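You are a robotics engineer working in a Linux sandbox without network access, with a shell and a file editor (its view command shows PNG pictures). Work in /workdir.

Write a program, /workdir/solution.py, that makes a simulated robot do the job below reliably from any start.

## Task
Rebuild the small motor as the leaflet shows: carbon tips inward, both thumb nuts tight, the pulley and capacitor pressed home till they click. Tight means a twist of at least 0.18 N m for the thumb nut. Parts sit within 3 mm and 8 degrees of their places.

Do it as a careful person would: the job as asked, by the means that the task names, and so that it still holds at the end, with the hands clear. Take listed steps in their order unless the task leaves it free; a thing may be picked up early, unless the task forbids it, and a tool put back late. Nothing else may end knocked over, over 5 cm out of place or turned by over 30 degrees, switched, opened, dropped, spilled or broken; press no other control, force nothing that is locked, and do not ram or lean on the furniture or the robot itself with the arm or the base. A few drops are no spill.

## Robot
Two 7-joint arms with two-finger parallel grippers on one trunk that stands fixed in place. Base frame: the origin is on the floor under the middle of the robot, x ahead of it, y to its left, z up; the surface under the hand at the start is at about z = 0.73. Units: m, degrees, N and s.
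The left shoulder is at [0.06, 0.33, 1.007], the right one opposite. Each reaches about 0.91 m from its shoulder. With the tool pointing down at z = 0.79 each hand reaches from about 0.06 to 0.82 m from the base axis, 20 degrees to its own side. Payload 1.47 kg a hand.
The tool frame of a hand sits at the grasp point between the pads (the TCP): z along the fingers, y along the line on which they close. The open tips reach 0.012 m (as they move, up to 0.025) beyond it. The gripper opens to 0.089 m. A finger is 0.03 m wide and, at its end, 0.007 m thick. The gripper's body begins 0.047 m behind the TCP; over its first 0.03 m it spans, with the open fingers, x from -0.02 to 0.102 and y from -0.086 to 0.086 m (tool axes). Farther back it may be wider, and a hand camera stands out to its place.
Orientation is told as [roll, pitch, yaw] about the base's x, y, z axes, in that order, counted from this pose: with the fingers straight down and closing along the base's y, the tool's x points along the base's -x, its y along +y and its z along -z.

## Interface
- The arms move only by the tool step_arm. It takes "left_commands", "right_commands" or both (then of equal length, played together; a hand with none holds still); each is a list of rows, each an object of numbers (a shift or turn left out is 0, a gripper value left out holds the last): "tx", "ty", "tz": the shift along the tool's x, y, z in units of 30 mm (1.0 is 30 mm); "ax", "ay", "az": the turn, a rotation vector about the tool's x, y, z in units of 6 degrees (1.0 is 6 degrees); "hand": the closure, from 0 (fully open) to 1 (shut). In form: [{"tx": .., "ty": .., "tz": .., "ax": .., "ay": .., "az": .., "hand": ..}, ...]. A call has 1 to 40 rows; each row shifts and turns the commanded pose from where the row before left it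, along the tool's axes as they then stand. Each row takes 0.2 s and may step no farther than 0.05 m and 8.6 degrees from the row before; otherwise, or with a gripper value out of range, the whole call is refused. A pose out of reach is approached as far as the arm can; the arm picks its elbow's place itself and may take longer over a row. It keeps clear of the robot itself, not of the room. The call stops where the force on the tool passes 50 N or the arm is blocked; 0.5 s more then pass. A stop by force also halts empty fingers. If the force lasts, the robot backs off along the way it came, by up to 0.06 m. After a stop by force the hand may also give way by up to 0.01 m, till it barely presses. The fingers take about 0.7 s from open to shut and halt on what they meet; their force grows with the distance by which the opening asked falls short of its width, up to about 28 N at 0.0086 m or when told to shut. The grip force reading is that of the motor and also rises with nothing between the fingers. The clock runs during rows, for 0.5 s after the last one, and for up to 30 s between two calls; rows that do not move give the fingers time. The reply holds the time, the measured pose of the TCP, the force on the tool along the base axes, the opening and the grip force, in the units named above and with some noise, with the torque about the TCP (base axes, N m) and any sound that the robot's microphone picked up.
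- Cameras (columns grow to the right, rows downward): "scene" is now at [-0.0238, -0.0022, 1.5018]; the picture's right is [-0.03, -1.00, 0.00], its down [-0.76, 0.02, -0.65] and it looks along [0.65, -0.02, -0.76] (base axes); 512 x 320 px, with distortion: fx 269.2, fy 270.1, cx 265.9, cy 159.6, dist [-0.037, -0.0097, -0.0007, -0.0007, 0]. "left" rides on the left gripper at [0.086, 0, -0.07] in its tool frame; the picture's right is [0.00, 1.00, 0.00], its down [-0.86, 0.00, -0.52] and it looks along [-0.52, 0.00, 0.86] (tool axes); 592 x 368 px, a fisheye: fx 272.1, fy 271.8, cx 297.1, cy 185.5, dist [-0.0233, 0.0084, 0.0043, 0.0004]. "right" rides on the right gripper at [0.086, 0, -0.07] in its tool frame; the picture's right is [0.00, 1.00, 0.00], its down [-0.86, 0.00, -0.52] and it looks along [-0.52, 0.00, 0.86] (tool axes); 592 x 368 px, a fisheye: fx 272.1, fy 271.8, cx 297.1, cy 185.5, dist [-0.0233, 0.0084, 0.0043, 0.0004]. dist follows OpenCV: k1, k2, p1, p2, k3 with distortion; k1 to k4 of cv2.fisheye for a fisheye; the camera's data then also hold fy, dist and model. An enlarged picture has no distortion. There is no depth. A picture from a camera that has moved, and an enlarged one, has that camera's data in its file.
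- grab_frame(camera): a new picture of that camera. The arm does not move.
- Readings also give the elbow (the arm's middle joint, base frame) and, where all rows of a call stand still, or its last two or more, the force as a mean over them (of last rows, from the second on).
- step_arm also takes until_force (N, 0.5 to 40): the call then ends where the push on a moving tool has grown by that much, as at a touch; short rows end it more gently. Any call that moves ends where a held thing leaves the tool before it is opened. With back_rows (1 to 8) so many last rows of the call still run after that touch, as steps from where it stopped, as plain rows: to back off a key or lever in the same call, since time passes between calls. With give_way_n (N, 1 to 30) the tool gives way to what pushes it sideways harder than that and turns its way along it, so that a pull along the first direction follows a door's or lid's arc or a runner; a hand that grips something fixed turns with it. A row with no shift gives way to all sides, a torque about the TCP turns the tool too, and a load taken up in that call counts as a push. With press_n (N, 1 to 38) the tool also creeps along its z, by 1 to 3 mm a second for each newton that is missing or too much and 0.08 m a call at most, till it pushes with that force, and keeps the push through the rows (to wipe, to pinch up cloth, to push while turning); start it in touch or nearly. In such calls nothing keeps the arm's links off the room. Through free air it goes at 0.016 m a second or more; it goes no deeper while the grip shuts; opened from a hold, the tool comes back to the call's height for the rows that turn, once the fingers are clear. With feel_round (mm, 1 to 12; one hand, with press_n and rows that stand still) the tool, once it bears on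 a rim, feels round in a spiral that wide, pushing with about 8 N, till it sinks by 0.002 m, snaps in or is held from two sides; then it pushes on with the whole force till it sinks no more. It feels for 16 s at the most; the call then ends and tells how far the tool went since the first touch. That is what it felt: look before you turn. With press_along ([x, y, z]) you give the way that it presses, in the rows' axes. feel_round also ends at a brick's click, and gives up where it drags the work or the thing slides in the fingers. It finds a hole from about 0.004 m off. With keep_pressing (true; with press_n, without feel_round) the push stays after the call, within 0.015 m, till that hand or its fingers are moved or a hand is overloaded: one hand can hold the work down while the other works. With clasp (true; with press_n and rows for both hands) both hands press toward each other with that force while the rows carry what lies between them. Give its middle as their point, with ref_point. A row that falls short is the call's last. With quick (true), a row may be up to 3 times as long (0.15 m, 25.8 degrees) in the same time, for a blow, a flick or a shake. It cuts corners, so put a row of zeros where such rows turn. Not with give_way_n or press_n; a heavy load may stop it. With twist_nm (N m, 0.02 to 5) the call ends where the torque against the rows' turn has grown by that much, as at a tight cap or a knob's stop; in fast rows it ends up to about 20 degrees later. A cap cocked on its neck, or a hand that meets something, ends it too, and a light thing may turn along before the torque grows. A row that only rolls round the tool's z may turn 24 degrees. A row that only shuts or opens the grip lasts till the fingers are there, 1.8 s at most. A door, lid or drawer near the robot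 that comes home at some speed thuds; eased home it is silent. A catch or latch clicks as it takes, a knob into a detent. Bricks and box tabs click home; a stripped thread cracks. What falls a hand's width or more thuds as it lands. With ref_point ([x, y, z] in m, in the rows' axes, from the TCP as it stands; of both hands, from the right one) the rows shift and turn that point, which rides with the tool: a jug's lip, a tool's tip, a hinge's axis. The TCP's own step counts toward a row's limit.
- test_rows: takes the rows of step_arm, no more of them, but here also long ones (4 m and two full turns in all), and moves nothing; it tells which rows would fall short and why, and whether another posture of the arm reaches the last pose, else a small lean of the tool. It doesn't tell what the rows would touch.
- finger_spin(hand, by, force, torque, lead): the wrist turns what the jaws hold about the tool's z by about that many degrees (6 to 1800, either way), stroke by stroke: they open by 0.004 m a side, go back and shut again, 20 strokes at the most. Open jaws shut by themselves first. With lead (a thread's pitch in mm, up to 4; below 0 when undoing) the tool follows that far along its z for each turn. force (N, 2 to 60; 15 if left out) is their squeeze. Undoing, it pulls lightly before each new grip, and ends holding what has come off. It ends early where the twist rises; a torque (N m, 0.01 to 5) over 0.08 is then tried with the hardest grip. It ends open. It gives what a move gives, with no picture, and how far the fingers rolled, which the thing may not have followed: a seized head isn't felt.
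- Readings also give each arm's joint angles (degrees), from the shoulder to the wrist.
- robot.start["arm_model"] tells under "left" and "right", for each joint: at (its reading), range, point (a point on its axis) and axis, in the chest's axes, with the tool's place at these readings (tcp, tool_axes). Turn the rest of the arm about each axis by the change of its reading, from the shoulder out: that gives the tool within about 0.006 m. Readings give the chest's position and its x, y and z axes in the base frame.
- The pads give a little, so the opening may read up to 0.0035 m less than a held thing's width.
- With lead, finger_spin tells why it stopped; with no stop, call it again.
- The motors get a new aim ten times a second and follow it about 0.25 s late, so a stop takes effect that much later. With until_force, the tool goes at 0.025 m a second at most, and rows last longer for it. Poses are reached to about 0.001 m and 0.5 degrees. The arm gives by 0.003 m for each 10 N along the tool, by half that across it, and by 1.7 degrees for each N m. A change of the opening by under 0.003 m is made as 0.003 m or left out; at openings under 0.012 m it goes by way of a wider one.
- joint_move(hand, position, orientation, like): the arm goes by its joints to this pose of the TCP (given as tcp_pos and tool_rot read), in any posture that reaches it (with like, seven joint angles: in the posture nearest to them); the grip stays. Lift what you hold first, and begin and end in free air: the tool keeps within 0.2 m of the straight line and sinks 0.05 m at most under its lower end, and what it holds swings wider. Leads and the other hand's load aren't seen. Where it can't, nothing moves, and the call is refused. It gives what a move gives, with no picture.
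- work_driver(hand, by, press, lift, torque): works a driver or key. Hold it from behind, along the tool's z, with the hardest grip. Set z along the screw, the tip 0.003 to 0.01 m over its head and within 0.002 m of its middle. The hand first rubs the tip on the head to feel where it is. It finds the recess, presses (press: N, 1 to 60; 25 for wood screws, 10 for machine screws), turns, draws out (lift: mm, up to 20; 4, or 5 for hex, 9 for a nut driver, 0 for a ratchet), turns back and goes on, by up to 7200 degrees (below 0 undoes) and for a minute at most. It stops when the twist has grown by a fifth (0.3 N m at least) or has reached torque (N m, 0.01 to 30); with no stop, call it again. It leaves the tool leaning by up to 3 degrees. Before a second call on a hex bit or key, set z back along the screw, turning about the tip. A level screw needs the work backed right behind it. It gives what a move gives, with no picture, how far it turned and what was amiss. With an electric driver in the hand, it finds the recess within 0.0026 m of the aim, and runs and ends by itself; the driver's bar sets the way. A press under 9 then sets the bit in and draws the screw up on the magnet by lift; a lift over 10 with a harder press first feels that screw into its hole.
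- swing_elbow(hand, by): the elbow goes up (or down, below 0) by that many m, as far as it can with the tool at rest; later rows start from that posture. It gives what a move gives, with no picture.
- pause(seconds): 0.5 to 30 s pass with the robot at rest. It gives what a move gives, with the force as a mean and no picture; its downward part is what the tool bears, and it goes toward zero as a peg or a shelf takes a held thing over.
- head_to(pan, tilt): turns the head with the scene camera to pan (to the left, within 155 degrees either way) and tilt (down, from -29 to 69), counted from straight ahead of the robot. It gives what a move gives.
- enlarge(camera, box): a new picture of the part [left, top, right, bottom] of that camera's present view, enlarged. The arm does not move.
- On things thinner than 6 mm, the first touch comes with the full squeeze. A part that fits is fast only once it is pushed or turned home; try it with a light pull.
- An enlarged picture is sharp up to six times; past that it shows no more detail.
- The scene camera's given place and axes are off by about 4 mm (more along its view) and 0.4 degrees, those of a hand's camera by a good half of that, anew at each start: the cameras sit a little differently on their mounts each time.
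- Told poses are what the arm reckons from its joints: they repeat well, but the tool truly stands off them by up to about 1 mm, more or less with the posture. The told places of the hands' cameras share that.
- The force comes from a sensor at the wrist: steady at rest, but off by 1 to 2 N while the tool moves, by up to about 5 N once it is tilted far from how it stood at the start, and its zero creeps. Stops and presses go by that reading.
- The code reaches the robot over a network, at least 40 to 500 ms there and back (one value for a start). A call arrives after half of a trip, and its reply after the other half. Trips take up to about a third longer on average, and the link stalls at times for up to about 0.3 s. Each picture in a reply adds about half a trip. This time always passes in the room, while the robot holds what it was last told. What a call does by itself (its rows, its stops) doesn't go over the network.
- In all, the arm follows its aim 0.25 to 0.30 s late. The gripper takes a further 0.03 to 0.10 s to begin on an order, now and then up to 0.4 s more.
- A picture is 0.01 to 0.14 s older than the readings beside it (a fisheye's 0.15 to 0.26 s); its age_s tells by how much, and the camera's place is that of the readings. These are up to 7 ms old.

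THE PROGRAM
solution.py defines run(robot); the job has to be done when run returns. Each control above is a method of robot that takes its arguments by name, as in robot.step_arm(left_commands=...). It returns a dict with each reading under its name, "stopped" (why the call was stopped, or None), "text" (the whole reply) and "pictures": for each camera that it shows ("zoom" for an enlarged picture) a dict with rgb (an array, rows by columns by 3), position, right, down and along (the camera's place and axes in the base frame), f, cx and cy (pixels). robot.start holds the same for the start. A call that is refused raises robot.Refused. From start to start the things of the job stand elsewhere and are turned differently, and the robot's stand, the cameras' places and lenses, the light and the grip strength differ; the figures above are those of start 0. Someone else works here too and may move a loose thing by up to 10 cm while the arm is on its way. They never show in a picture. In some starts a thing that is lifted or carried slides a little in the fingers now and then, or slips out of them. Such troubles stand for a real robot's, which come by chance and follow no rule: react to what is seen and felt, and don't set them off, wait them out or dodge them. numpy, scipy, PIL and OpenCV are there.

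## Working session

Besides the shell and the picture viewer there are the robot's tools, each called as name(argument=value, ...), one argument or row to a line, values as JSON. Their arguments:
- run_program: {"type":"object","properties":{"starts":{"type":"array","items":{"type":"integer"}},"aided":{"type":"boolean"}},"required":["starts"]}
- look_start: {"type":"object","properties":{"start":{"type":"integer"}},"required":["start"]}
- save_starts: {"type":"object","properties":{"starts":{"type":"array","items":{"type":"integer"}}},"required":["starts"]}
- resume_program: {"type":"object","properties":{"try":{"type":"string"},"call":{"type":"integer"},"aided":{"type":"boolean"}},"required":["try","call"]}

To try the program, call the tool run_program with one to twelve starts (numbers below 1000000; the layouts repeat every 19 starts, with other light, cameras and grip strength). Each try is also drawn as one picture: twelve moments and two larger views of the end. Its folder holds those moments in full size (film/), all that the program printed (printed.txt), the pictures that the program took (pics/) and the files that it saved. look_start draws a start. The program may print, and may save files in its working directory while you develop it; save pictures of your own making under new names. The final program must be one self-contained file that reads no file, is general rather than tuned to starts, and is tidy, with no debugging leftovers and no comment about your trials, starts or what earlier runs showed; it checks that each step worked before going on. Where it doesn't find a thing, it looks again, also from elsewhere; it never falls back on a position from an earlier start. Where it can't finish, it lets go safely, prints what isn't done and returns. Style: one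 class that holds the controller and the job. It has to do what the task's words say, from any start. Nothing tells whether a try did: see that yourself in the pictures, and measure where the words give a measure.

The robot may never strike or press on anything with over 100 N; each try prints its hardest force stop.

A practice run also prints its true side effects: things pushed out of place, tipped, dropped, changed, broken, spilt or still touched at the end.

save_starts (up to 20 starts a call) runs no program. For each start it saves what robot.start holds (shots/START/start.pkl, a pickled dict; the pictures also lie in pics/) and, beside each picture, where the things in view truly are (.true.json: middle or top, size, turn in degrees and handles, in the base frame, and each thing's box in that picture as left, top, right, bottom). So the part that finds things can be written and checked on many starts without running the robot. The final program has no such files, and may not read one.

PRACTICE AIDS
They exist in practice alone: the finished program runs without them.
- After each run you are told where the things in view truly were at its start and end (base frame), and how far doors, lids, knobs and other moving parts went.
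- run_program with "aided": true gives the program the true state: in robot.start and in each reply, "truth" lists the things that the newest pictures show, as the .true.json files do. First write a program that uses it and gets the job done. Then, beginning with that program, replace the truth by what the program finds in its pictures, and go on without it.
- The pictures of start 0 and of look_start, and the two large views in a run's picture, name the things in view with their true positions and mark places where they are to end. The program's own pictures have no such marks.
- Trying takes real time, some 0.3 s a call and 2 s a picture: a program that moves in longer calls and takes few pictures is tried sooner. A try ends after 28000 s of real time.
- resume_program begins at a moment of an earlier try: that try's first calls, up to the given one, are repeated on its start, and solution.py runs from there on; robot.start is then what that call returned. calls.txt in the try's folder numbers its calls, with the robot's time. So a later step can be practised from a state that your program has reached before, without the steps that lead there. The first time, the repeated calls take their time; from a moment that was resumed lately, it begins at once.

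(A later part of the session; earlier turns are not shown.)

```bash
cd /workdir && sed -n 420,823p dev/g_job.py
```

```text
        """Measure how the held part sits in the fingers."""
        part = arm.load
        if not self.holds(arm):
            raise RuntimeError(f"the {part.kind} has slipped out of the fingers")
        part.T, pinch, centre = arm.tool @ part.grip, arm.tool @ part.pinch, pose(part.shape.middle)
        view = self.seeing(self.close_up(arm, part, 8), part)
        fit = fit_held(part.shape, part.T, view, pinch)
        if fit.support < 0.35:
            raise RuntimeError(f"the {part.kind} does not show in the fingers")
        seen, taken = (fit.T @ centre, trusted(part.shape, fit, view, 0.012)), arm.tool @ part.taken @ centre
        known = belief_about(pinch, taken, (1.5, 0.5, 0.6), (0.7, 4, 0.7))
        if surprise(*seen, taken, known) > 3.5:
            known = belief_about(pinch, taken, (8, 0.5, 8), (1.5, 20, 1.5))
        part.T = merged(*seen, taken, known)[0] @ inverse(centre)
        part.grip = inverse(arm.tool) @ part.T

    def register(self, arm):
        """Measure the base, and with it the motor; gives the view."""
        base, load = self.base, [arm.load] if arm.load else []
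        points = np.vstack([carry(item.T, thinned(item.shape.skin, 80)) for item in (base, *self.built)])
        view = self.look(arm, points)
        starts = [shifted(base.T, by) for by in (0 * X, 2 * X, -2 * X, 2 * Y, -2 * Y)]
        fit = self.fit_base(starts, self.seeing(view, base, *load))
        if fit.support < 0.35:
            view = self.look(arm, points + 110 * unit((points - middle_of(base)) * (1, 1, 0)))
            view.blockers = view.fingers
            rotations = [turn(Z, yaw) @ base.T[:3, :3] for yaw in range(-45, 46, 3)]
            elsewhere = self.fit_base(match_templates(base.shape, view, middle_of(base), TABLE + 1.5, 110, rotations), view)
            fit = elsewhere if elsewhere.support > max(fit.support, 0.4) else fit
        if fit.support < 0.3:
            raise RuntimeError("the base is not where it was")
        base.T = fit.T
        for item in self.built:
            item.T = base.T @ item.local
        return view

    def fit_base(self, starts, view):
        """The first good fit of the base from these starts, or else the best."""
        fits = []
        for T in starts:
            level = pose(T[:3, 3], aligning(T[:3, 2], Z) @ T[:3, :3])
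            fits.append(sharp_fit(self.base.shape, T, [view], belief((2, 2, 0.7), 0.15, 1), level, (3.0, 2.0, 1.2, 0.7, 0.5)))
            if fits[-1].support > 0.7:
                break
        return max(fits, key=lambda fit: fit.support, default=SimpleNamespace(support=0.0))

    def seated(self, arm, part):
        """Whether the part shows at its place, from where the hand is or else on the slant; in a pocket, from both at once."""
        pocketed, first = part.kind in ("holder", "bearing"), self.register(arm)
        before, part.T = self.base.T, self.base.T @ part.local
        if not pocketed and sits_at(part.shape, part.T, [self.seeing(first, part)]):
            return True
        self.travel(arm, self.slanting_viewpoint(arm, part, arm.tool))
        views = [self.register(arm)] + pocketed * [first]
        first.T, part.T = self.base.T @ inverse(before) @ first.T, self.base.T @ part.local
        return sits_at(part.shape, part.T, [self.seeing(view, part) for view in views])

    # ------------------------------------------------------------ planning

    def rate(self, part, T, holds, slacks=(4.5, 2.5, 10), drop=0.0, rise=40.0, near=None):
        shoulders = {name: arm.shoulder for name, arm in self.arms.items()}
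        return rate_grasps(part.kind, T, holds, self.things(part), shoulders, slacks, drop, rise, self.misses, near)

    def motor_top(self):
        return max(carry(item.T, item.shape.skin)[:, 2].max() for item in (self.base, *self.built))

    def rate_place(self, part, place, holds, drop):
        target = self.base.T @ place.local
        leaves = self.rate(part, target, holds, (2.2,), drop, self.motor_top() + 12 - target[2, 3])
        for leave in leaves:
            leave.final = True
            if place.fastening == "thread" and not spins_true(leave.hold):
                leave.cost = np.inf
        return leaves

    def free_spots(self, part):
        """Bare, flat places in front of the base and to each side of it, where the part can be set down."""
        ground = height_map(self.things(part), self.base.T[:2, 3], 750, TABLE, (0,), 5.0)
        heights = ground.layers[0].reshape(ground.size, -1)
        points = np.dstack([ground.origin + ground.cell * (np.moveaxis(np.indices(heights.shape), 0, -1) + 0.5), heights])
        inland = np.zeros(heights.shape, np.uint8)
        cv2.fillConvexPoly(inland, np.int32((self.table[:, ::-1] - ground.origin[::-1]) / ground.cell), 1)
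        flat = cv2.morphologyEx(heights, cv2.MORPH_GRADIENT, np.ones((3, 3))) < 1
        room = ground.cell * ndimage.distance_transform_edt(flat & (inland > 0) & (heights < self.level_at(points) + 1))
        merits = [np.minimum(room, 100) - 0.15 * norm(points - carry(self.base.T, seed)) for seed in ((0, -120, 0), (-300, 0, 0), (300, 0, 0))]
        best = {np.unravel_index(merit.argmax(), merit.shape) for merit in merits}
        return [points[index] for index in best if room[index] > min(part.shape.radius + 5, room.max() - 1)]

    def stops(self, part, holds):
        """The leavings for each way in which the part can rest on each free spot; a fall, a topple or a roll costs more."""
        found, shape = [], part.shape
        for spot, R in itertools.product(self.free_spots(part), attitudes(shape.rests, 45)):
            T = pose(spot - R @ shape.middle, R)
            T = shifted(T, (spot[2] - foot(shape, T)) * Z)
            rolls = part.kind not in PERIODS and abs(R[2, 2]) < 0.5
            topples = carry(T, shape.middle)[2] > spot[2] + 45 or all(angle_between(R[2], usual[2]) > 1 for usual, _ in shape.usual)
            risk = 8 * topples + 3 * rolls * abs(R[1, 2]) * (within(self.table, spot) < 130)
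            found.append(self.rate(part, T, holds, (4.5,), 10.0))
            for leave in found[-1]:
                leave.cost += risk + 0.5 * leave.lift
        return found

    def plan(self, part, place, near=None):
        """The cost, taking and leaving that best bring the part on towards its place; near is the taking planned before.

        Where no way shows, there is no leaving, and the taking is only a pose to look from."""
        holds = grasps(part.kind)
        takes, leaves = self.rate(part, part.T, holds, near=near), self.rate_place(part, place, holds, place.drop)
        best = best_pair(takes, leaves)
        if near and best[0] > REGRASP + 4:
            part.detours = part.detours or detours(self.stops(part, holds), leaves)
            best = min(best, best_pair(takes, part.detours), key=lambda pair: pair[0])
        if best[0] < np.inf:
            return best
        arm = self.nearer_arm(middle_of(part))
        return 20.0, SimpleNamespace(hand=arm.name, tool=self.viewpoint(arm, middle_of(part), 0, 10), opening=WIDEST), None

    def present_hold(self, arm):
        return SimpleNamespace(**{**vars(arm.load.hold), "T": inverse(arm.load.grip)})

    # ------------------------------------------------------------ handling

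    def holds(self, arm):
        """Whether the fingers are still kept apart by their load."""
        return arm.width > arm.opening + 3

    def hover(self, part, place):
        """Measure the part from two sides, ending above it; gives the taking and the leaving."""
        _, take, _ = self.plan(part, place)
        self.inspect(self.arms[take.hand], part, take.tool)
        _, take, leave = self.plan(part, place, take)
        for _ in range(4):
            arm = self.arms[take.hand]
            arm.opening = take.opening
            top = carry(part.T, part.shape.skin)[:, 2].max()
            self.misses.append(take)
            self.travel(arm, shifted(take.tool, max(35, top + 35 - take.tool[2, 3]) * Z) if leave else take.tool)
            view = self.seeing(self.close_up(arm, part, 12), part)
            fit = follow_up(part.shape, part.T, view, 12)
            if fit.score < 0.7:
                break
            self.misses.pop()
            self.note(part, fit, view)
            poised, (_, take, leave) = leave is not None, self.plan(part, place, take)
            if not leave:
                raise RuntimeError(f"no way shows to take the {part.kind}")
            if poised and take.hand == arm.name and norm(difference(take.tool, arm.aim)[3:]) < 0.15:
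                return take, leave
        raise RuntimeError(f"the {part.kind} does not lie as it did")

    def pick(self, part, take, leave):
        """Come down round the part and close the fingers on it."""
        arm = self.arms[take.hand]
        arm.opening = take.opening
        self.misses.append(take)
        self.settle_at(arm, shifted(take.tool, (arm.aim[2, 3] - take.tool[2, 3]) * Z), 1.0)
        near, end = shifted(take.tool, 3 * Z), shifted(take.tool, -4 * take.hold.grazing * Z)
        if self.drive(arm, between(arm.aim, near, 5) + between(near, end, 1.5), until_force=6)["stopped"]:
            if arm.tool[2, 3] > take.tool[2, 3] + 2.5:
                raise RuntimeError(f"the fingers met something on their way to the {part.kind}")
            room = -0.8 if take.hold.grazing else fingertip(take.hold.width) - fingertip(take.opening)
            self.glide(arm, shifted(arm.tool, room * Z))
        self.grip(arm, take.hold.width - (6 if take.hold.grazing else 10))
        if not -4 < arm.width - take.hold.width < 2:
            self.grip(arm, take.opening)
            raise RuntimeError(f"the fingers did not close on the {part.kind}")
        planned, up = inverse(take.tool) @ part.T, unit(arm.tool[2, :3] * (1, 0, 1))
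        leave.part, part.hold = leave.tool @ planned, take.hold
        part.grip = part.taken = shifted(planned, (inverse(arm.tool) @ take.tool)[:3, 3] * (1, 0, 1))
        part.pinch = pose(carry(inverse(take.hold.T), take.hold.pivot), np.c_[np.cross(Y, up), Y, up])
        self.misses.pop()
        self.loose = [other for other in self.loose if other is not part]
        arm.load = part

    def release(self, arm, opening):
        """Open the fingers, and draw the hand straight up."""
        self.grip(arm, opening)
        arm.load = None
        self.glide(arm, within_reach(arm.shoulder, self.raised(arm, arm.aim[None])[0]), 25, still=2)

    def set_down(self, arm, leave):
        """Lay the held part on a free spot, by feel."""
        part, near = arm.load, shifted(leave.tool, (leave.lift + 7) * Z)
        self.travel(arm, shifted(near, 30 * Z), still=1)
        self.drive(arm, between(arm.aim, near, 4) + between(near, shifted(near, -9 * Z), 1.2), until_force=4)
        part.T, held = arm.tool @ part.grip, self.holds(arm)
        part.T = shifted(part.T, -self.headroom(part.shape, part.T) * Z)
        self.release(arm, leave.opening)
        if not held:
            raise RuntimeError(f"the {part.kind} has slipped out of the fingers")
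        self.loose.append(part)

    def lower(self, arm, seat, place, end, free):
        """Lower the held part by feel towards end mm above its seat, easing it where it binds; gives how far above it stays."""
        for _ in range(4):
            heights = [arm.aim[2, 3] - seat[2, 3]]
            while len(heights) == 1 or heights[-1] > end:
                slow = any(-4 < heights[-1] - gate < 8 for gate in (*place.gates, end))
                heights.append(max(heights[-1] - (1.5 if slow else 5), end))
            stopped = self.drive(arm, [shifted(seat, height * self.base.T[:3, 2]) for height in heights[1:]], until_force=6)["stopped"]
            short = arm.tool[2, 3] - seat[2, 3]
            if not stopped or not max(place.entered, end + 1.5) < short < place.gates[0] - 7:
                break
            seat = shifted(seat, (arm.tool[:3, 3] - seat[:3, 3] + np.clip(0.15 * (arm.force - free), -0.8, 0.8)) * (1, 1, 0))
        return short

    def lookout(self, arm, above):
        """A pose beside this one from which the camera sees the base past the fingers and their load."""
        points, ahead = carry(self.base.T, at_height(circle_points(1, n=24) * (70, 56), 0)), unit(np.cross(above[:3, 1], -Z))

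        def drawbacks(tool):
            camera, load = tool @ CAMERA, planes_at(tool @ arm.load.grip, arm.load.shape.planes)
            rows = np.array([raw_pixel(self.lenses[arm.name], camera, point)[1] for point in points])
            unseen = hidden(points, camera[:3, 3], np.concatenate([finger_planes(tool, arm.width), load])) | (np.abs(rows - 184) > 180)
            return max(unseen.mean(), 0.3) + norm(tool[:3, 3] - above[:3, 3]) / 500 + min(strain(arm.shoulder, tool), 6) / 15

        shifts = itertools.product((25, 60, 95, 130), (0, -60, 60, -110, 110))
        return min((within_reach(arm.shoulder, shifted(above, np.cross(Z, ahead) * aside - ahead * back)) for back, aside in shifts),
                   key=drawbacks)

    def come_over(self, arm, leave, place):
        """Bring the held part over the motor, measure both, and plan anew if it has slid in the fingers; gives the leaving."""
        part = arm.load
        for _ in range(2):
            local = inverse(self.base.T) @ leave.part
            above = shifted(leave.tool, (self.motor_top() + 10 - foot(part.shape, leave.part)) * Z)
            self.travel(arm, self.lookout(arm, above))
            self.register(arm)
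            self.sight(arm)
            slid = difference(leave.tool @ part.grip @ pose(part.shape.middle), leave.part @ pose(part.shape.middle))
            if norm(slid[:3]) < 3 and norm(slid[3:]) < 0.1:
                part.local = local
                return leave
            leaves = self.rate_place(part, place, [self.present_hold(arm)], place.drop and place.drop + 3)
            leave = next(leave for leave in leaves if leave.hand == arm.name)
            if leave.cost == np.inf:
                break
        raise RuntimeError(f"the {part.kind} has slid too far in the fingers")

    def insert(self, arm, leave, place):
        """Lower the held part onto its seat; where it balks, measure it again and try a little to one side."""
        part = arm.load
        for attempt, (ahead, aside) in enumerate(PROBES):
            if attempt:
                self.sight(arm)
            seat = self.base.T @ part.local @ inverse(part.grip)
            across = unit(seat[:3, 1] * (1, 1, 0))
            seat = shifted(seat, ahead * np.cross(across, Z) + aside * across)
            if not attempt:
                self.glide(arm, shifted(seat, (arm.aim[2, 3] - seat[2, 3]) * Z), still=1)
            poised = shifted(seat, (place.gates[0] + 6) * self.base.T[:3, 2])
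            if arm.aim[2, 3] > poised[2, 3] + 15 and self.drive(arm, between(arm.aim, poised, 5), until_force=8)["stopped"]:
                break
            self.settle_at(arm, poised)
            self.clicked, free = False, arm.force
            short = self.lower(arm, seat, place, leave.lift if leave.lift > 0.5 else -2, free)
            entered = short < max(place.entered, leave.lift + 1.3, min(place.entered + 0.6 * attempt, 6.5))
            if not self.holds(arm):
                raise RuntimeError(f"the {part.kind} has slipped out of the fingers")
            if entered and (place.fastening != "click" or self.press_home(arm, free)):
                return
            self.glide(arm, shifted(arm.aim, (seat[2, 3] + place.gates[0] + 6 - arm.aim[2, 3]) * Z), 5, still=1)
        self.misses.append(leave)
        raise RuntimeError(f"the {part.kind} does not go home")

    def press_home(self, arm, free):
        """Press the held part down; whether it has clicked, or else withstands a light pull."""
        for force in (30, 38):
            if not self.clicked:
                self.drive(arm, [arm.aim] * 10, press_n=force, press_along=(-arm.aim[2, :3]).tolist())
                arm.aim = arm.tool
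        for _ in range(9):
            if self.clicked or arm.force[2] < free[2] - 6:
                return True
            self.glide(arm, shifted(arm.aim, 2 * Z))
        return False

    def screw_down(self, arm, place):
        """Spin the nut down its stud till it is tight; whether it has made all its turns on the way."""
        over_stud = lambda tips: pose(carry(self.base.T, (*place.local[:2, 3], tips + fingertip(arm.load.hold.width))),
                                      aligning(arm.tool[:3, 2], -self.base.T[:3, 2]) @ arm.tool[:3, :3])
        rolled, stalls = 0, 0
        for call in range(8):
            astray = difference(arm.tool, over_stud(126))
            if call or norm(astray[:2]) > 1.5 or norm(astray[3:]) > 0.04:
                self.grip(arm, 34)
                self.settle_at(arm, over_stud(126 if call else 129), 0.6)
            reply = self.call("finger_spin", hand=arm.name, by=1800, force=15, torque=0.3, lead=1.0)
            arm.aim, arm.opening = arm.tool, 34
            rolled += abs(reply.get("fingers rolled", 0))
            stalls = stalls + 1 if "twist" in (reply["stopped"] or "") else 0
            if stalls > 1 or (stalls and rolled > 1900):
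                return rolled > 1900
        raise RuntimeError("the nut does not come tight")

    def enter(self, part):
        part.T, part.score = self.base.T @ part.local, 1.0
        self.built.append(part)
        self.setbacks, self.misses = 0, []

    def put(self, arm, leave, place):
        """Set the held part in its place and fasten it if it is of that kind; whether it then sits."""
        part = arm.load
        leave = self.come_over(arm, leave, place)
        self.insert(arm, leave, place)
        fast = self.screw_down(arm, place) if place.fastening == "thread" else place.fastening and self.clicked
        self.release(arm, max(leave.opening, arm.opening))
        if fast or self.seated(arm, part):
            return True
        self.misses.append(leave)
        self.loose.append(part)
        return False

    # ------------------------------------------------------------ the whole job

    def prepare(self):
        for arm in self.arms.values():
            self.park(arm)
        self.find_fixtures()
        for arm in self.arms.values():
            self.calibrate_hand(arm)
        views = self.survey()
        self.calibrate_head(views)
        self.find_parts(views, set(KINDS), self.level_at)
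        self.prepared = True

    def fit(self, place):
        """Do one step of the leaflet; the part is taken anew where it has to be held otherwise, or has come to sit askew."""
        parts = [part for part in self.loose if part.kind == place.kind]
        if not parts:
            raise RuntimeError(f"no {place.kind} is to be seen")
        part = min(parts, key=lambda part: self.plan(part, place)[0] + 20 * (part.score < SURE) - 50 * self.on_motor(middle_of(part)))
        for _ in range(6):
            take, leave = self.hover(part, place)
            self.pick(part, take, leave)
            if not leave.final:
                self.set_down(self.arms[take.hand], leave)
            elif self.put(self.arms[take.hand], leave, place):
                return self.enter(part)
        raise RuntimeError(f"the {part.kind} can't be brought to sit in its place")

    def on_motor(self, point):
        return bool((np.abs(carry(inverse(self.base.T), point)[:2]) < (75, 60)).all())

    def free_hands(self):
        """Set down whatever a hand still holds."""
        for arm in self.arms.values():
            arm.aim = arm.tool
            if arm.load and self.holds(arm):
                stops = self.stops(arm.load, [self.present_hold(arm), arm.load.hold])
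                leave = min((leave for leave in itertools.chain(*stops) if leave.hand == arm.name), key=lambda leave: leave.cost)
                if leave.cost == np.inf:
                    raise RuntimeError(f"there is no room to set the {arm.load.kind} down")
                self.set_down(arm, leave)
            arm.load = None

    def recover(self):
        """After a setback: free the hands, and find anew all parts that are not where they were."""
        place = LEAFLET[len(self.built)]
        self.free_hands()
        views = self.survey()
        self.loose = [part for part in self.loose if part.kind != place.kind and any(still_there(part.shape, part.T, view) for view in views)]
        self.find_parts(views, {kind for kind in KINDS if self.lacking(kind)}, self.level_at)
        for part in [part for part in self.loose if part.kind == place.kind and part.score < SURE]:
            with contextlib.suppress(RuntimeError):
                arm = self.nearer_arm(middle_of(part))
                self.inspect(arm, part, tool_at(arm.shoulder, middle_of(part), -Z, 0))
        if self.lacking(place.kind):
            self.search_motor(place)
            self.search_table(place.kind)

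    def withdraw(self):
        """Let go of any load on firm ground, and take both hands clear of the work."""
        with contextlib.suppress(*SETBACKS):
            self.free_hands()
        for arm in self.arms.values():
            with contextlib.suppress(*SETBACKS):
                if arm.load:
                    self.drive(arm, between(arm.aim, shifted(arm.aim, (TABLE - arm.aim[2, 3]) * Z), 4), until_force=5)
                    self.release(arm, arm.load.hold.width + 8)
                if not arm.parked:
                    self.park(arm)

    def run(self):
        trouble = None
        while len(self.built) < len(LEAFLET) and self.setbacks <= MOST_SETBACKS:
            try:
                if not self.prepared:
                    self.prepare()
                elif trouble:
                    self.recover()
                else:
                    self.fit(LEAFLET[len(self.built)])
                trouble = None
            except SETBACKS as setback:
                trouble = setback
                self.setbacks += 1
        self.withdraw()
        if len(self.built) < len(LEAFLET):
            print(f"Not done, because {trouble}. Still to fit: {', '.join(KINDS[len(self.built):])}.")


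def run(robot):
    MotorBuilder(robot).run()
```

```bash
cd /workdir && cat dev/f_plan.py && cat dev/d_parts.py | sed -n 1,158p
```

```text
# ---------------------------------------------------------------- the gripper and what it must clear

WIDEST = 88.9
CAMERA = pose((86, 0, -70), np.array([[0, -0.856, -0.517], [1, 0, 0], [0, -0.517, 0.856]]))
MARGINS = (1.5, 4, 9, 45)   # by how much the layers of a height map are widened


def fingertip(width):
    """How far the tips reach beyond the TCP at this opening."""
    return np.sqrt(55 ** 2 - (width / 2 - 9) ** 2) - 29.9


def gripper_boxes(width):
    """Boxes (x0, x1, y0, y1, z0, z1) round the fingers, their links, the body, the camera and the wrist."""
    y, tip = width / 2, fingertip(width)
    finger = [(-16, 16, y, y + 7, tip - 40, tip), (-10, 10, y, y + 13, tip - 40, tip - 8),
              (-14, 14, y + 2, y + 17.5, tip - 52, tip - 38), (-8, 8, y + 8, y + 33, tip - 68, tip - 48),
              (-9, 9, y + 24, min(y + 57, 93), -76, tip - 56), (-14, 14, min(14, y + 4), max(26, y + 17), -76, tip - 44)]
    body = [(-23, 29, -53, 53, -70, -46), (-30, 34, -53, 53, -95, -70), (-39, 39, -53, 53, -160, -95),
            (-58, -33, -18, 18, -122, -82), (74, 109, -15, 15, -101, -64), (30, 55, -7, 7, -128, -101), (55, 90, -7, 7, -118, -87),
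            (-52, 52, -52, 52, -280, -160)]
    return np.array(finger + [(x0, x1, -y1, -y0, z0, z1) for x0, x1, y0, y1, z0, z1 in finger] + body)


@functools.cache
def gripper_points(width):
    """Points on those faces of the gripper that can look downward: close-set on the fingers, wider apart on the rest."""
    boxes, fingers, rest = gripper_boxes(width), [], []
    for box in boxes:
        step, points = (4.5, fingers) if box[5] > -40 else (9, rest)
        axes = [np.linspace(a, b, int((b - a) / step + 0.99) + 1) for a, b in box.reshape(3, 2)]
        grid = np.array(list(itertools.product(*axes)))
        grid = grid[(grid[:, 2] == box[5]) | (grid[:, 0] == box[0]) | (grid[:, 0] == box[1])]
        points.append(grid[box_depth(boxes, grid) < 0.1])
    return np.vstack(fingers), np.vstack(rest)


def box_depth(boxes, points):
    """How deep each point lies in the boxes."""
    return np.minimum(points[:, None] - boxes[:, 0::2], boxes[:, 1::2] - points[:, None]).min(2).max(1)


def finger_planes(tool, width):
    boxes = gripper_boxes(width - 1.6)[:13]
    return planes_at(tool, np.array([prism_planes(rectangle(*box[:4]), *box[4:]) for box in boxes]))


def height_map(things, middle, half, floor=TABLE, margins=MARGINS, cell=1.0):
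    """The heights of the things, seen from above round the middle, in one layer for each margin."""
    size = int(2 * half / cell)
    origin = np.asarray(middle[:2]) - half
    heights = np.full((size, size), floor, np.float32)
    for thing in things:
        for planes, corners in zip(planes_at(thing.T, thing.shape.planes), thing.shape.corners):
            spread = (carry(thing.T, corners)[:, :2] - origin) / cell
            (i0, j0), (i1, j1) = (np.clip(bound, 0, size).astype(int) for bound in (spread.min(0), spread.max(0) + 1))
            xs, ys = origin[0] + cell * (np.arange(i0, i1) + 0.5), origin[1] + cell * (np.arange(j0, j1) + 0.5)
            rising = np.where(np.abs(planes[:, 2]) < 1e-4, 1e-4, planes[:, 2])
            bounds = (planes[:, 3] - xs[:, None, None] * planes[:, 0] - ys[:, None] * planes[:, 1]) / rising
            top, bottom = bounds[..., rising > 0].min(2), bounds[..., rising < 0].max(2)
            heights[i0:i1, j0:j1] = np.maximum(heights[i0:i1, j0:j1], np.where(top > bottom, top, floor))
    layers = []
    for margin in margins:
        offsets = cell * np.arange(-int(margin / cell), int(margin / cell) + 1)
        round_off = np.hypot(offsets[:, None], offsets) <= (margin if margin < 20 else np.inf)
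        layers.append(cv2.dilate(heights, round_off.astype(np.uint8)).ravel())
    return SimpleNamespace(origin=origin.astype(np.float32), size=size, cell=cell, layers=np.array(layers))


def height_at(ground, x, y, layers=0):
    i, j = (np.clip((u - start) / ground.cell, 0, ground.size - 1).astype(np.int32) for u, start in zip((x, y), ground.origin))
    return np.take(ground.layers[layers], i * ground.size + j, -1)


def sunk(ground, tools, points, layers=0):
    """How far the tool would have to rise, at each of these poses, for its points to clear the ground."""
    depths = []
    for some in np.array_split(np.asarray(tools, np.float32), len(tools) // 100 + 1):
        x, y, z = some[:, :3, :3].transpose(1, 0, 2) @ points.T.astype(np.float32) + some[:, :3, 3].T[..., None]
        depths.append((height_at(ground, x, y, layers) - z).max(-1))
    return np.concatenate(depths, -1)


# ---------------------------------------------------------------- the arm's reach

LONGEST = 645               # from the shoulder to the wrist joint
SHORTEST = 200              # the same, seen from above


def posture(shoulder, tools):
    """For tool poses: the wrist joint's place, its distance from the shoulder, and the roll of the last joint."""
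    along = tools[..., :3, 2]
    flange = tools[..., :3, 3] - 247 * along
    outward = unit((flange - shoulder) * (1, 1, 0))
    ahead = unit(np.cross(np.cross(outward, Z), along))
    wrist = flange - 76 * ahead
    roll = np.arctan2(np.sum(np.cross(tools[..., :3, 0], ahead) * along, -1), np.sum(ahead * tools[..., :3, 0], -1))
    return wrist, norm(wrist - shoulder), np.degrees(roll)


def tool_at(shoulder, position, along, roll):
    """The tool pose with this place, direction of the fingers and roll of the last joint."""
    outward = unit((position - 247 * along - shoulder) * (1, 1, 0))
    x = turn(along, -roll) @ unit(np.cross(np.cross(outward, Z), along))
    return pose(position, np.c_[x, np.cross(along, x), along])


def easy_joints(shoulder, tool):
    """Roughly the joint angles with which the arm takes this pose with its elbow up and nothing twisted."""
    wrist, stretch, roll = posture(shoulder, tool)
    corner = lambda a, b, c: np.degrees(np.arccos(np.clip((a * a + b * b - c * c) / (2 * a * b), -1, 1)))
    side, out = np.sign(shoulder[1]), wrist - shoulder
    upper, elbow = angle_between(out, Z) - corner(298, stretch, 351) - 10, 202 - corner(298, 351, stretch)
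    azimuth, lean = np.degrees([np.arctan2(out[1], out[0]), np.arctan2(tool[:2, 2] @ unit(out[:2]), -tool[2, 2])])
    return [float(angle) for angle in (-side * azimuth, upper, 0, elbow, 0, 180 - upper - elbow - lean, side * roll)]


def twisted(joints):
    """Whether the arm has drifted into a posture that shortens its reach or brings the elbow down."""
    return joints[1] > 80 or abs(joints[2]) > 75 or abs(joints[4]) > 100


def strain(shoulder, tools, rise=0.0):
    """How awkward these poses are for the arm, which must also get this much higher; infinite if out of reach."""
    wrist, stretch, roll = posture(shoulder, tools)
    stretch, out = np.maximum(stretch, norm(wrist + rise * Z - shoulder)), norm((wrist - shoulder)[..., :2])
    apart = norm((tools[..., :3, 3] - 200 * tools[..., :3, 2] - shoulder * (1, -1, 1))[..., :2])     # from the other shoulder
    cost = np.maximum(stretch - 590, 0) / 25 + (np.maximum(320 - out, 0) + np.maximum(420 - apart, 0)) / 50 + 0.8 * (roll / 150) ** 2
    free = (out > SHORTEST) & (apart > 330) & (wrist[..., 0] > shoulder[0])
    return np.where(free & (stretch < LONGEST) & (np.abs(roll) < 158), cost, np.inf)


def within_reach(shoulder, tool):
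    """The tool pose, drawn in towards the shoulder or pushed out from it as far as need be."""
    inward = unit((shoulder - tool[:3, 3]) * (1, 1, 0))
    for _ in range(6):
        wrist, stretch, _ = posture(shoulder, tool)
        tool = shifted(tool, inward * (max(stretch - LONGEST, 0) - max(SHORTEST - norm((wrist - shoulder)[:2]), 0)))
    return tool


def between(start, end, stride, swing=7.5):
    """Poses along the straight way from start to end, at most stride mm and swing degrees apart."""
    step = difference(end, start)
    count = int(max(norm(step[:3]) / stride, np.degrees(norm(step[3:])) / swing) + 0.999) or 1
    return [nudged(start, step * (k + 1) / count) for k in range(count)]


def rows_through(poses, opening):
    """The rows of step_arm that lead from the first pose through the others."""
    steps = [inverse(a) @ b for a, b in itertools.pairwise(poses)]
    numbers = [(*step[:3, 3] / 30, *rotvec(step[:3, :3]) / 6, np.clip(1 - opening / WIDEST, 0, 1)) for step in steps]
    return [dict(zip(("tx", "ty", "tz", "ax", "ay", "az", "hand"), map(float, row))) for row in numbers]


# ---------------------------------------------------------------- grasps

def grip(closing, width, low, high, cost=0.0):
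    """Two opposite faces, width apart; low and high are corners of the flat or line midway between them."""
    axes = [np.linspace(a, b, int(abs(b - a) / 1.5) + 1) for a, b in zip(low, high)]
    return SimpleNamespace(closing=np.array(closing, float), width=width, cost=cost, points=np.array(list(itertools.product(*axes))))


GRIPS = {
    "bearing": [grip(Y, 30, (0, 0, 0.5), (0, 0, 8.5))],
    "plate": [grip(X, 22, (0, s * 24, 0), (0, s * 45, 5)) for s in (1, -1)]
             + [grip(Y, 22, (s * 24, 0, 0), (s * 49, 0, 5), 1.5) for s in (1, -1)],
    "holder": [grip(X, 12, (0, -11.5, 0.5), (0, 11.5, 14.5)), grip(Y, 30.2, (-3.5, 3.1, 7), (3.5, 3.1, 12), 1.0),
               grip(Z, 16.5, (-5, -11, 8.25), (5, -5, 8.25), 1.0), grip(Z, 14.5, (-5.5, 0, 7.4), (5.5, 11.5, 7.4), 1.0)],
    "sleeve": [grip(Y, 14, (0, 0, 1), (0, 0, 29)), grip(Z, 30, (-5, -5, 15), (5, 5, 15), 1.0)],
    "stator": [grip(Y, 58, (-23, 0, 11), (23, 0, 35)), grip(Z, 24, (30, -8, 23), (46, 8, 23), 4.0)],
    "rotor": [grip(Y, 10, (0, 0, 94), (0, 0, 140)), grip(Y, 39, (0, 0, 51), (0, 0, 75))],
    "fan": [grip(Y, 54, (0, 0, 0), (0, 0, 10))],
    "bracket": [grip(Y, 44, (-12, 0, 0), (12, 0, 8))] + [grip(turn(Z, a) @ X, 39.8, (0, 0, 8), (0, 0, 13), 1.0) for a in range(0, 180, 30)],
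    "washer": [grip(Y, 20, (0, 0, 0), (0, 0, 2))],
    "nut": [grip(Y, 25.6, (0, 0, 6), (0, 0, 15.5)), grip(Z, 16, (-5, -5, 8), (5, 5, 8), 1.0)],
    "capacitor": [grip(Y, 24, (0, 0, 1), (0, 0, 38.5)), grip(Z, 42, (-7, -7, 21), (7, 7, 21), 1.0)],
    "pulley": [grip(Y, 30, (0, 0, 5.5), (0, 0, 20)), grip(Z, 20, (-6, -6, 10), (6, 6, 10), 1.0)],
}
# After how many degrees about its axis a part is as good as before, and the height of those that are alike both ways up.
PERIODS = {"plate": 180, "holder": 360, "stator": 180, "bracket": 180}
REVERSIBLE = {"bearing": 9, "sleeve": 30, "stator": 46, "washer": 2}
REGRASP = 5.0               # the cost of setting a part down to take it anew


def twins(kind, T, step=15):
    """All poses in which the part is the same as at T; of a round one, the first has its y level."""
    if kind not in PERIODS and norm(T[:2, 2]) > 0.05:
        level = unit(np.cross(Z, T[:3, 2]))
        T = pose(T[:3, 3], np.c_[np.cross(level, T[:3, 2]), level, T[:3, 2]])
    ways = [T] + ([T @ pose(REVERSIBLE[kind] * Z, turn(Y, 180))] if kind in REVERSIBLE else [])
    return np.array([way @ pose(R=turn(Z, a)) for way in ways for a in range(0, 360, PERIODS.get(kind, step))])


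@functools.cache
def grasps(kind):
    """All sound ways to hold the part: the tool's pose in the part's frame, the opening, and a cost."""
    found, skin = [], thinned(SHAPES[kind].skin, 600)
    for faces in GRIPS[kind]:
        tip, boxes = fingertip(faces.width), gripper_boxes(faces.width + 1.2)[[0, 2, 6, 8, 12]]
        middle, extent = faces.points.mean(0), norm(np.ptp(faces.points, axis=0))
        endwise, keyed = abs(faces.closing[2]) > 0.5, kind in PERIODS
        leans = (0,) if endwise and not keyed else range(-90, 91, 15) if kind in REVERSIBLE else range(-180, 180, 15)
        for side, lean in itertools.product((1, -1) if keyed or endwise else (1,), leans):
            along = turn(faces.closing, lean) @ (X if endwise else -Z)
            R = np.c_[np.cross(side * faces.closing, along), side * faces.closing, along]
            flat = (faces.points - middle) @ R
            offsets = (0, -10, 10) if lean % 90 == 0 or keyed else (0, -6, 6, -9.5, 9.5, -13, 13)
            for offset, bite in itertools.product(offsets, (3.5, 4.5, 6, 7.5, 10, 14, 20, 28)):
                x, behind = flat[:, 0] + offset, flat[:, 2].min() + bite - flat[:, 2]
                inward = np.minimum(15.5 - np.abs(x), np.minimum(behind - 1, 38 - behind))
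                held = inward > 0
                if inward.max() < 2.4 or bite > np.ptp(flat[:, 2]) + 5:
                    continue
                span = norm(np.ptp(flat[held], axis=0))
                T = pose(middle + R @ (-offset, 0, flat[:, 2].min() + bite - tip), R)
                if span < min(0.3 * extent, 6) or box_depth(boxes, carry(inverse(T), skin)).max() > 0:
                    continue
                weak = 3 * max(0, 1 - inward.max() / 6) + 2.5 * max(0, 1 - span / min(extent, 22))
                cost = faces.cost + weak + 0.03 * abs(offset)
                found.append(SimpleNamespace(T=T, width=faces.width, cost=cost, pivot=faces.points[held].mean(0), grazing=False))
    return found + [corner_hold(lean) for lean in (-30, 30, 45, 55) if kind == "washer"]


def corner_hold(lean):
    """A washer that lies flat is too low for the pads' blunt ends, but not for their corners, grazing the ground."""
    R = turn(Y, lean) @ FINGERS_DOWN
    T = pose(2.3 * Z - R @ (-15 * np.sign(R[2, 0]), 0, fingertip(20) - 1), R)
    return SimpleNamespace(T=T, width=20, cost=5.5 if lean > 40 else 8.0, pivot=Z, grazing=True)


def rate_poses(tools, width, slack, ground, own, drop=0.0):
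    """Costs of tool poses for taking or leaving a part, and how far above its place the part must be let go."""
    lean, roll = np.degrees(np.arcsin(np.clip(tools[:, 2, :2], -1, 1))).T
    cost = 0.7 * (lean / 45) ** 2 + 0.6 * np.maximum(-lean / 45, 0) + (roll / 20) ** 2
    cost[(tools[:, 2, 2] > -0.2) | (np.abs(roll) > 42)] = np.inf
    lift, live = np.zeros(len(tools)), np.isfinite(cost)
    tips = np.array([(x, y * width / 2, fingertip(width)) for x in (-16, 16) for y in (-1, 1)], np.float32)
    live[live] = sunk(ground, tools[live], tips) < drop - 0.6
    (opened, rest), (closed, links) = gripper_points(round(width + 2 * slack)), gripper_points(round(width))
    live[live] = sunk(own, tools[live], np.vstack([opened, rest[rest[:, 2] > -80]])) < 0
    depths = np.maximum(sunk(ground, tools[live], np.vstack([opened, closed]), [0, 1, 2]),
                        sunk(ground, tools[live], np.unique(np.vstack([rest, links]), axis=0), [1, 1, 2]))
    lift[live] = np.maximum(depths[0] + 0.6, 0)
    tight = np.clip(depths[1:] - lift[live], 0, 3) / 3
    cost[live] += np.where(lift[live] <= drop, 0.3 * lift[live] + 1.6 * tight[0] + 0.5 * tight[1], np.inf)
    return np.where(live, cost, np.inf), lift


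def rate_grasps(kind, T, holds, things, shoulders, slacks, drop, rise, misses, near):
    """For each hand and each way to hold the part, the best tool pose with the part at T among the things.

    The open pads pass the part by the first of the slacks that will do; poses like the misses or unlike near cost more."""
    shape, alike = SHAPES[kind], twins(kind, T)
    middle = carry(T, shape.middle)
    ground = height_map(things, middle, 330)
    own = height_map([SimpleNamespace(shape=shape, T=T)], middle, shape.radius + 8, 0.0, (1.5,))
    tools = alike @ np.array([hold.T for hold in holds])[:, None]
    widths = np.array([hold.width for hold in holds])[:, None]
    strains = {}
    for name, shoulder in shoulders.items():
        x, y, z = np.moveaxis(posture(shoulder, tools)[0], -1, 0)
        strains[name] = np.where(height_at(ground, x, y, 3) < z - 60, strain(shoulder, tools, rise), np.inf)
    reached = np.isfinite(np.min(list(strains.values()), 0))
    costs, (lifts, openings) = np.full(reached.shape, np.inf), np.zeros((2, *reached.shape))
    for width, (rank, slack) in itertools.product(np.unique(widths), enumerate(slacks)):
        chosen = reached & (widths == width) & np.isinf(costs)
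        costs[chosen], lifts[chosen] = rate_poses(tools[chosen], width, slack, ground, own, drop)
        costs[chosen] += 0.7 * rank
        openings[chosen] = min(width + 2 * slack, WIDEST)
    totals = {name: costs + strains[name] for name in shoulders}
    for name, total in totals.items():
        for miss in misses:
            alike_miss = (np.abs(tools[..., :3, 1] @ miss.tool[:3, 1]) > 0.9) & (tools[..., :3, 2] @ miss.tool[:3, 2] > 0.95)
            total += (2.0 if name == miss.hand else 1.3) * alike_miss
        if near:
            total += 1.5 * ((name != near.hand) | (np.sum(tools[..., :3, :3] * near.tool[:3, :3], (-1, -2)) < 2.978))
    return [SimpleNamespace(cost=total[i, k], tool=tools[i, k], part=alike[k], lift=lifts[i, k], hold=holds[i], hand=name,
                            opening=openings[i, k], final=False)
            for name, total in totals.items() for i, k in enumerate(total.argmin(1))]


def best_pair(takes, leaves):
    """The cost, taking and leaving of the best pair with the same hand and hold."""
    return min(((a.cost + b.cost + a.hold.cost, a, b) for a, b in zip(takes, leaves)), key=lambda pair: pair[0])


def detours(stops, leaves):
    """For each hand and hold, the best leaving at one of the stops, with all that is then still to do in its cost."""
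    costs = np.array([[option.cost for option in stop] for stop in stops])
    holding, onward = np.array([leave.hold.cost for leave in leaves]), np.array([leave.cost for leave in leaves])
    for _ in range(3):
        totals = costs + (costs + holding + onward).min(1)[:, None] + REGRASP
        onward = np.minimum(onward, totals.min(0))
    return [SimpleNamespace(**{**vars(stops[k][i]), "cost": totals[k, i]}) for i, k in enumerate(totals.argmin(0))]


def spins_true(hold):
    """Whether a nut in this hold turns about the tool's axis, with the fingertips clear of the bearing beside it."""
    return hold.T[2, 2] < -0.99 and norm(hold.T[:2, 3] + 20 * hold.T[:2, 2]) < 3 and hold.T[2, 3] - fingertip(hold.width) > 8.5
# ---------------------------------------------------------------- the things of the job
# Each part has its origin in the middle of its underside and z up, as it sits in the motor.
# The base and the boards have theirs in the middle of the upper face, x to the right and y to the back.

STUDS = ((-40, 0), (40, 0))
STUD_TOP = 124.6
TABLE = 730.0
CLIP = (56, -42)


def base_features():
    f = solid(quartered([(74.45, 52), (67, 59.5)]), -12, 0) + contour(rectangle(-65.05, -14.95, -53.9, -31.75), 0)
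    f += patch(circle_points(8, (-55, -43), 6), 0, "paper") + patch(circle_points(8, (-25, -43), 6), 0, "paper")
    for z, s in itertools.product((0, -11.7), (1, -1)):
        f += line((-62, s * 59.5, z), (62, s * 59.5, z)) + line((s * 74.45, -47, z), (s * 74.45, 47, z))
    for k, (a, b) in enumerate(((1, 1), (-1, 1), (-1, -1), (1, -1))):
        f += rim(12.3, 0, (a * 62.15, b * 47.2), 90 * k, 90 * k + 90)
    f += cylinder(15.4, 0, 6, None, CLIP) + rim(12.75, 6, CLIP) + cylinder(20.7, 0, 4, None) + rim(15.45, 4)
    for stud, post in zip(STUDS, ((0, 41), (0, -41))):
        f += cylinder(7.95, 0, 15.8, None, stud) + cylinder(4.9, 0, 15.8, None, post)
        f += solid(circle_points(3, stud, 8), 16, STUD_TOP - 0.5) + rim(3, 107, stud) + rim(1.9, STUD_TOP, stud)
        f += flanks(3, 16, 60, stud) + flanks(3, 60, 107, stud) + flanks(3, 107, STUD_TOP - 1, stud)
    return f


def board_features(side):
    """A board with its pegs and rails; side is 1 for the left one and -1 for the right one."""
    f = solid(rectangle(-130, 130, -140, 140), -9, 0, "wood") + contour(rectangle(-55, 55, -134, -118), 0)
    for s, a in itertools.product((1, -1), (-1, 0)):
        f += line((130 * a, 140 * s, 0), (130 * a + 130, 140 * s, 0)) + line((130 * s, 140 * a, 0), (130 * s, 140 * a + 140, 0))
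    pegs = [(90 * side, 45, 2.5, 10), (90 * side, -10, 2.5, 10), (90 * side, -75, 7, 3), (90 * side, -75, 4.5, 12)]
    rails = [(-89, -55), (-41, -55)]
    if side < 0:
        pegs += [(-20, 87, 23, 38), (80, 87, 7, 4), (80, 87, 4.5, 11)]
        pegs += [(x, -50, r, h) for x in (-20, 30) for r, h in ((5.5, 8), (2.5, 16))]
        rails = [(16, 7), (68, 7)]
    for x, y, r, h in pegs:
        f += solid(circle_points(r, (x, y), 8), 0, h)
    for x, y in rails:
        f += solid(rectangle(x - 3, x + 3, y - 20, y + 20), 0, 8)
    return f


def leaflet_features():
    """A leaning card on its stand, with x to the back, y up and z along its width."""
    f = solid([(0, 0), (126, 270), (200, 0)], -210, 210, "paper")
    for a, b in itertools.pairwise((-210, -70, 70, 210)):
        f += line((0, 1, a), (0, 1, b)) + line((125, 269, a), (125, 269, b))
    for z, a in itertools.product((-210, 210), (0, 0.5)):
        f += line((125 * a, 269 * a, z), (125 * (a + 0.5), 269 * (a + 0.5), z))
    return f


def bearing_features():
    f = cylinder(14.97, 0.1, 8.9, "steel", lid="none", bevel=0.1)
    for z, normal in ((0.1, -1), (8.9, 1)):
        f += rim(12.44, z) + rim(7.73, z) + rim(5.17, z) + patch(circle_points(10.1), z, "red", normal)
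    return f


def plate_features():
    cross = quartered([(50, 11), (22, 11), (11, 22), (11, 46.05)])
    f = contour(cross, 0.1) + contour(cross, 4.9) + rim(12.45, 4.9) + rim(12.45, 0.1)
    for s, stud in zip((1, -1), STUDS):
        f += solid(rectangle(s * 12, s * 50, -11, 11), 0, 5, "brown") + solid(rectangle(-11, 11, s * 12, s * 46.05), 0, 5, "brown")
        f += solid([(s * 22, 11), (s * 11, 22), (s * 9, 9)], 0, 5) + solid([(s * 22, -11), (s * 11, -22), (s * 9, -9)], 0, 5)
        f += solid(rectangle(-9.3, 9.3, s * 15.2, s * 45.42), 5, 8.86, "brown") + rim(3.4, 4.9, stud) + rim(3.4, 0.1, stud)
        f += contour(rectangle(-9.39, 9.39, s * 15.24, s * 45.42), 8.86) + contour(rectangle(-7.4, 7.4, s * 16.9, s * 43.65), 8.86)
    return f


def holder_features():
    """The carbon tip points along +y."""
    f = block(rectangle(-5.92, 5.92, -11.8, 11.8), 0.2, 14.65, "brass") + block(rectangle(-3.54, 3.54, 12.2, 18.56), 6.68, 12.3, "black")
    return f + solid(rectangle(-5.05, 5.05, -10.75, -5.05), 15, 16.8, "black") + contour(rectangle(-5.05, 5.05, -10.75, -5.05), 16.8)


def sleeve_features():
    return cylinder(6.98, 0.05, 29.95, "black", bevel=0.16) + rim(4.46, 0.05) + rim(4.46, 29.95)


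def stator_features():
    core = quartered([(47.85, 8.92), (23.85, 28.93)])
    f = solid(core, 11, 35) + contour(core, 11.13) + contour(core, 34.87) + uprights(core, 11, 35)
    for z, normal in ((11.05, -1), (34.95, 1)):
        f += rim(20.15, z) + sum((rim(3.5, z, stud) + patch(circle_points(6.5, stud, 8), z, "iron", normal) for stud in STUDS), [])
    for s, (z0, z1, end) in itertools.product((1, -1), ((0, 11, -0.1), (35, 46, 46.1))):
        f += contour(rectangle(-3.2, 3.2, s * 21.2, s * 28.93), end)
        for k in (1, -1):
            f += solid([(0, s * 22), (0, s * 28.93), (k * 12, s * 26.5), (k * 19, s * 20.15), (k * 14, s * 15.5)], z0, z1, "copper")
    return f


def rotor_features():
    f = cylinder(5, 0.3, 8.2, None) + cylinder(7, 8.2, 19, None) + cylinder(10, 19, 35, "copper")
    f += solid(circle_points(14), 40, 50.5, "copper") + cylinder(19.5, 50.5, 75, "iron") + solid(circle_points(15), 75, 85, "copper")
    f += solid(circle_points(6.9, n=8), 85, 89) + rim(6.9, 89) + rim(17.25, 78) + solid(circle_points(4.95, n=8), 89, 139.5, "steel")
    return f + flanks(4.95, 89, 116) + flanks(4.95, 116, 139.5) + rim(4.95, 139.5) + rim(3.45, 141)


def fan_features():
    f = cylinder(27.1, 0.2, 1.4, "cream") + cylinder(9.05, 1.4, 10.6, "cream") + rim(5.25, 10.6) + rim(5.25, 0.2)
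    for a in range(0, 360, 30):
        R = turn(Z, a)
        f += solid(rectangle(9, 26.8, -0.5, 0.5) @ R[:2, :2].T, 1.4, 10.3)
        f += sum((line(R @ (10, y, 10), R @ (26, y, 10)) for y in (-0.75, 0.75)), [])
    return f


def bracket_features():
    flange = quartered([(50.85, 8.9), (12, 21.87)])
    f = solid(flange, 0, 8, "grey") + contour(flange, 0.1) + contour(flange, 7.9) + cylinder(19.85, 7.9, 13.1, "grey") + rim(16.33, 13.1)
    return f + sum((rim(3.5, z, stud) for stud in STUDS for z in (0.1, 7.9)), []) + rim(11.5, 0.1)


def washer_features():
    return cylinder(9.8, 0.05, 1.95, "steel") + rim(3.45, 0.05) + rim(3.45, 1.95)


def nut_features():
    return cylinder(7.4, 0.3, 6.25, "brass") + cylinder(12.63, 6.25, 15.9, "brass") + rim(3.45, 16) + rim(3.45, 0.2)


def capacitor_features():
    f = solid(circle_points(12.47), 0.5, 18.95, "blue") + solid(circle_points(12.47), 18.95, 31.15, "paper")
    f += solid(circle_points(12.47), 31.15, 41, "blue", "grey") + flanks(12.47, 1, 40.6)
    return f + sum((rim(r, z) for r, z in ((11.75, 0), (12.47, 1), (12.47, 18.95), (12.47, 31.15), (12.47, 40.6), (10.5, 42))), [])


def pulley_features():
    return cylinder(9, 0.2, 5.8, "black") + cylinder(14.87, 5.8, 19.7, "black", bevel=0.05) + rim(6, 0)


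# How a part can lie at rest, and after how many degrees about the upright it looks the same again.
# Perches are rests on a narrow side: a fall may end so, and a part is turned over by way of one.
UPRIGHT, OVERTURNED, LYING, SIDEWAYS = np.eye(3), turn(X, 180), turn(Y, 90), turn(X, 90)
ROUND = 0

SHAPES = {
    "base": build(base_features(), 6),
    "left board": build(board_features(1), 20),
    "right board": build(board_features(-1), 20),
    "leaflet": build(leaflet_features(), 25),
    "bearing": build(bearing_features(), mark="red", rests=[(UPRIGHT, ROUND)], perches=[(LYING, 180)]),
    "plate": build(plate_features(), mark="brown", rests=[(UPRIGHT, 180), (OVERTURNED, 180)], perches=[(SIDEWAYS, 360)]),
    "holder": build(holder_features(), 2, mark="brass",
                    rests=[(UPRIGHT, 360), (LYING, 360), (LYING.T, 360), (turn(X, 173), 360), (SIDEWAYS, 360)]),
    "sleeve": build(sleeve_features(), mark="black", rests=[(UPRIGHT, ROUND), (LYING, 180)]),
    "stator": build(stator_features(), 4, mark="copper", rests=[(UPRIGHT, 180), (SIDEWAYS, 180)], perches=[(LYING, 180)]),
    "rotor": build(rotor_features(), 4, mark="copper", rests=[(UPRIGHT, ROUND), (LYING, 360)]),
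    "fan": build(fan_features(), mark="cream", rests=[(UPRIGHT, 30), (OVERTURNED, 30)], perches=[(LYING, 360)]),
    "bracket": build(bracket_features(), mark="grey", rests=[(UPRIGHT, 180), (OVERTURNED, 180)],
                     perches=[(LYING, 360), (SIDEWAYS, 360)]),
    "washer": build(washer_features(), 2, mark="steel", rests=[(UPRIGHT, ROUND)], perches=[(LYING, 180)]),
    "nut": build(nut_features(), mark="brass", rests=[(UPRIGHT, ROUND), (OVERTURNED, ROUND), (LYING, 360)]),
    "capacitor": build(capacitor_features(), mark="blue", rests=[(UPRIGHT, ROUND), (OVERTURNED, ROUND), (LYING, 360)]),
    "pulley": build(pulley_features(), mark="black", rests=[(UPRIGHT, ROUND), (OVERTURNED, ROUND), (LYING, 360)]),
}
```

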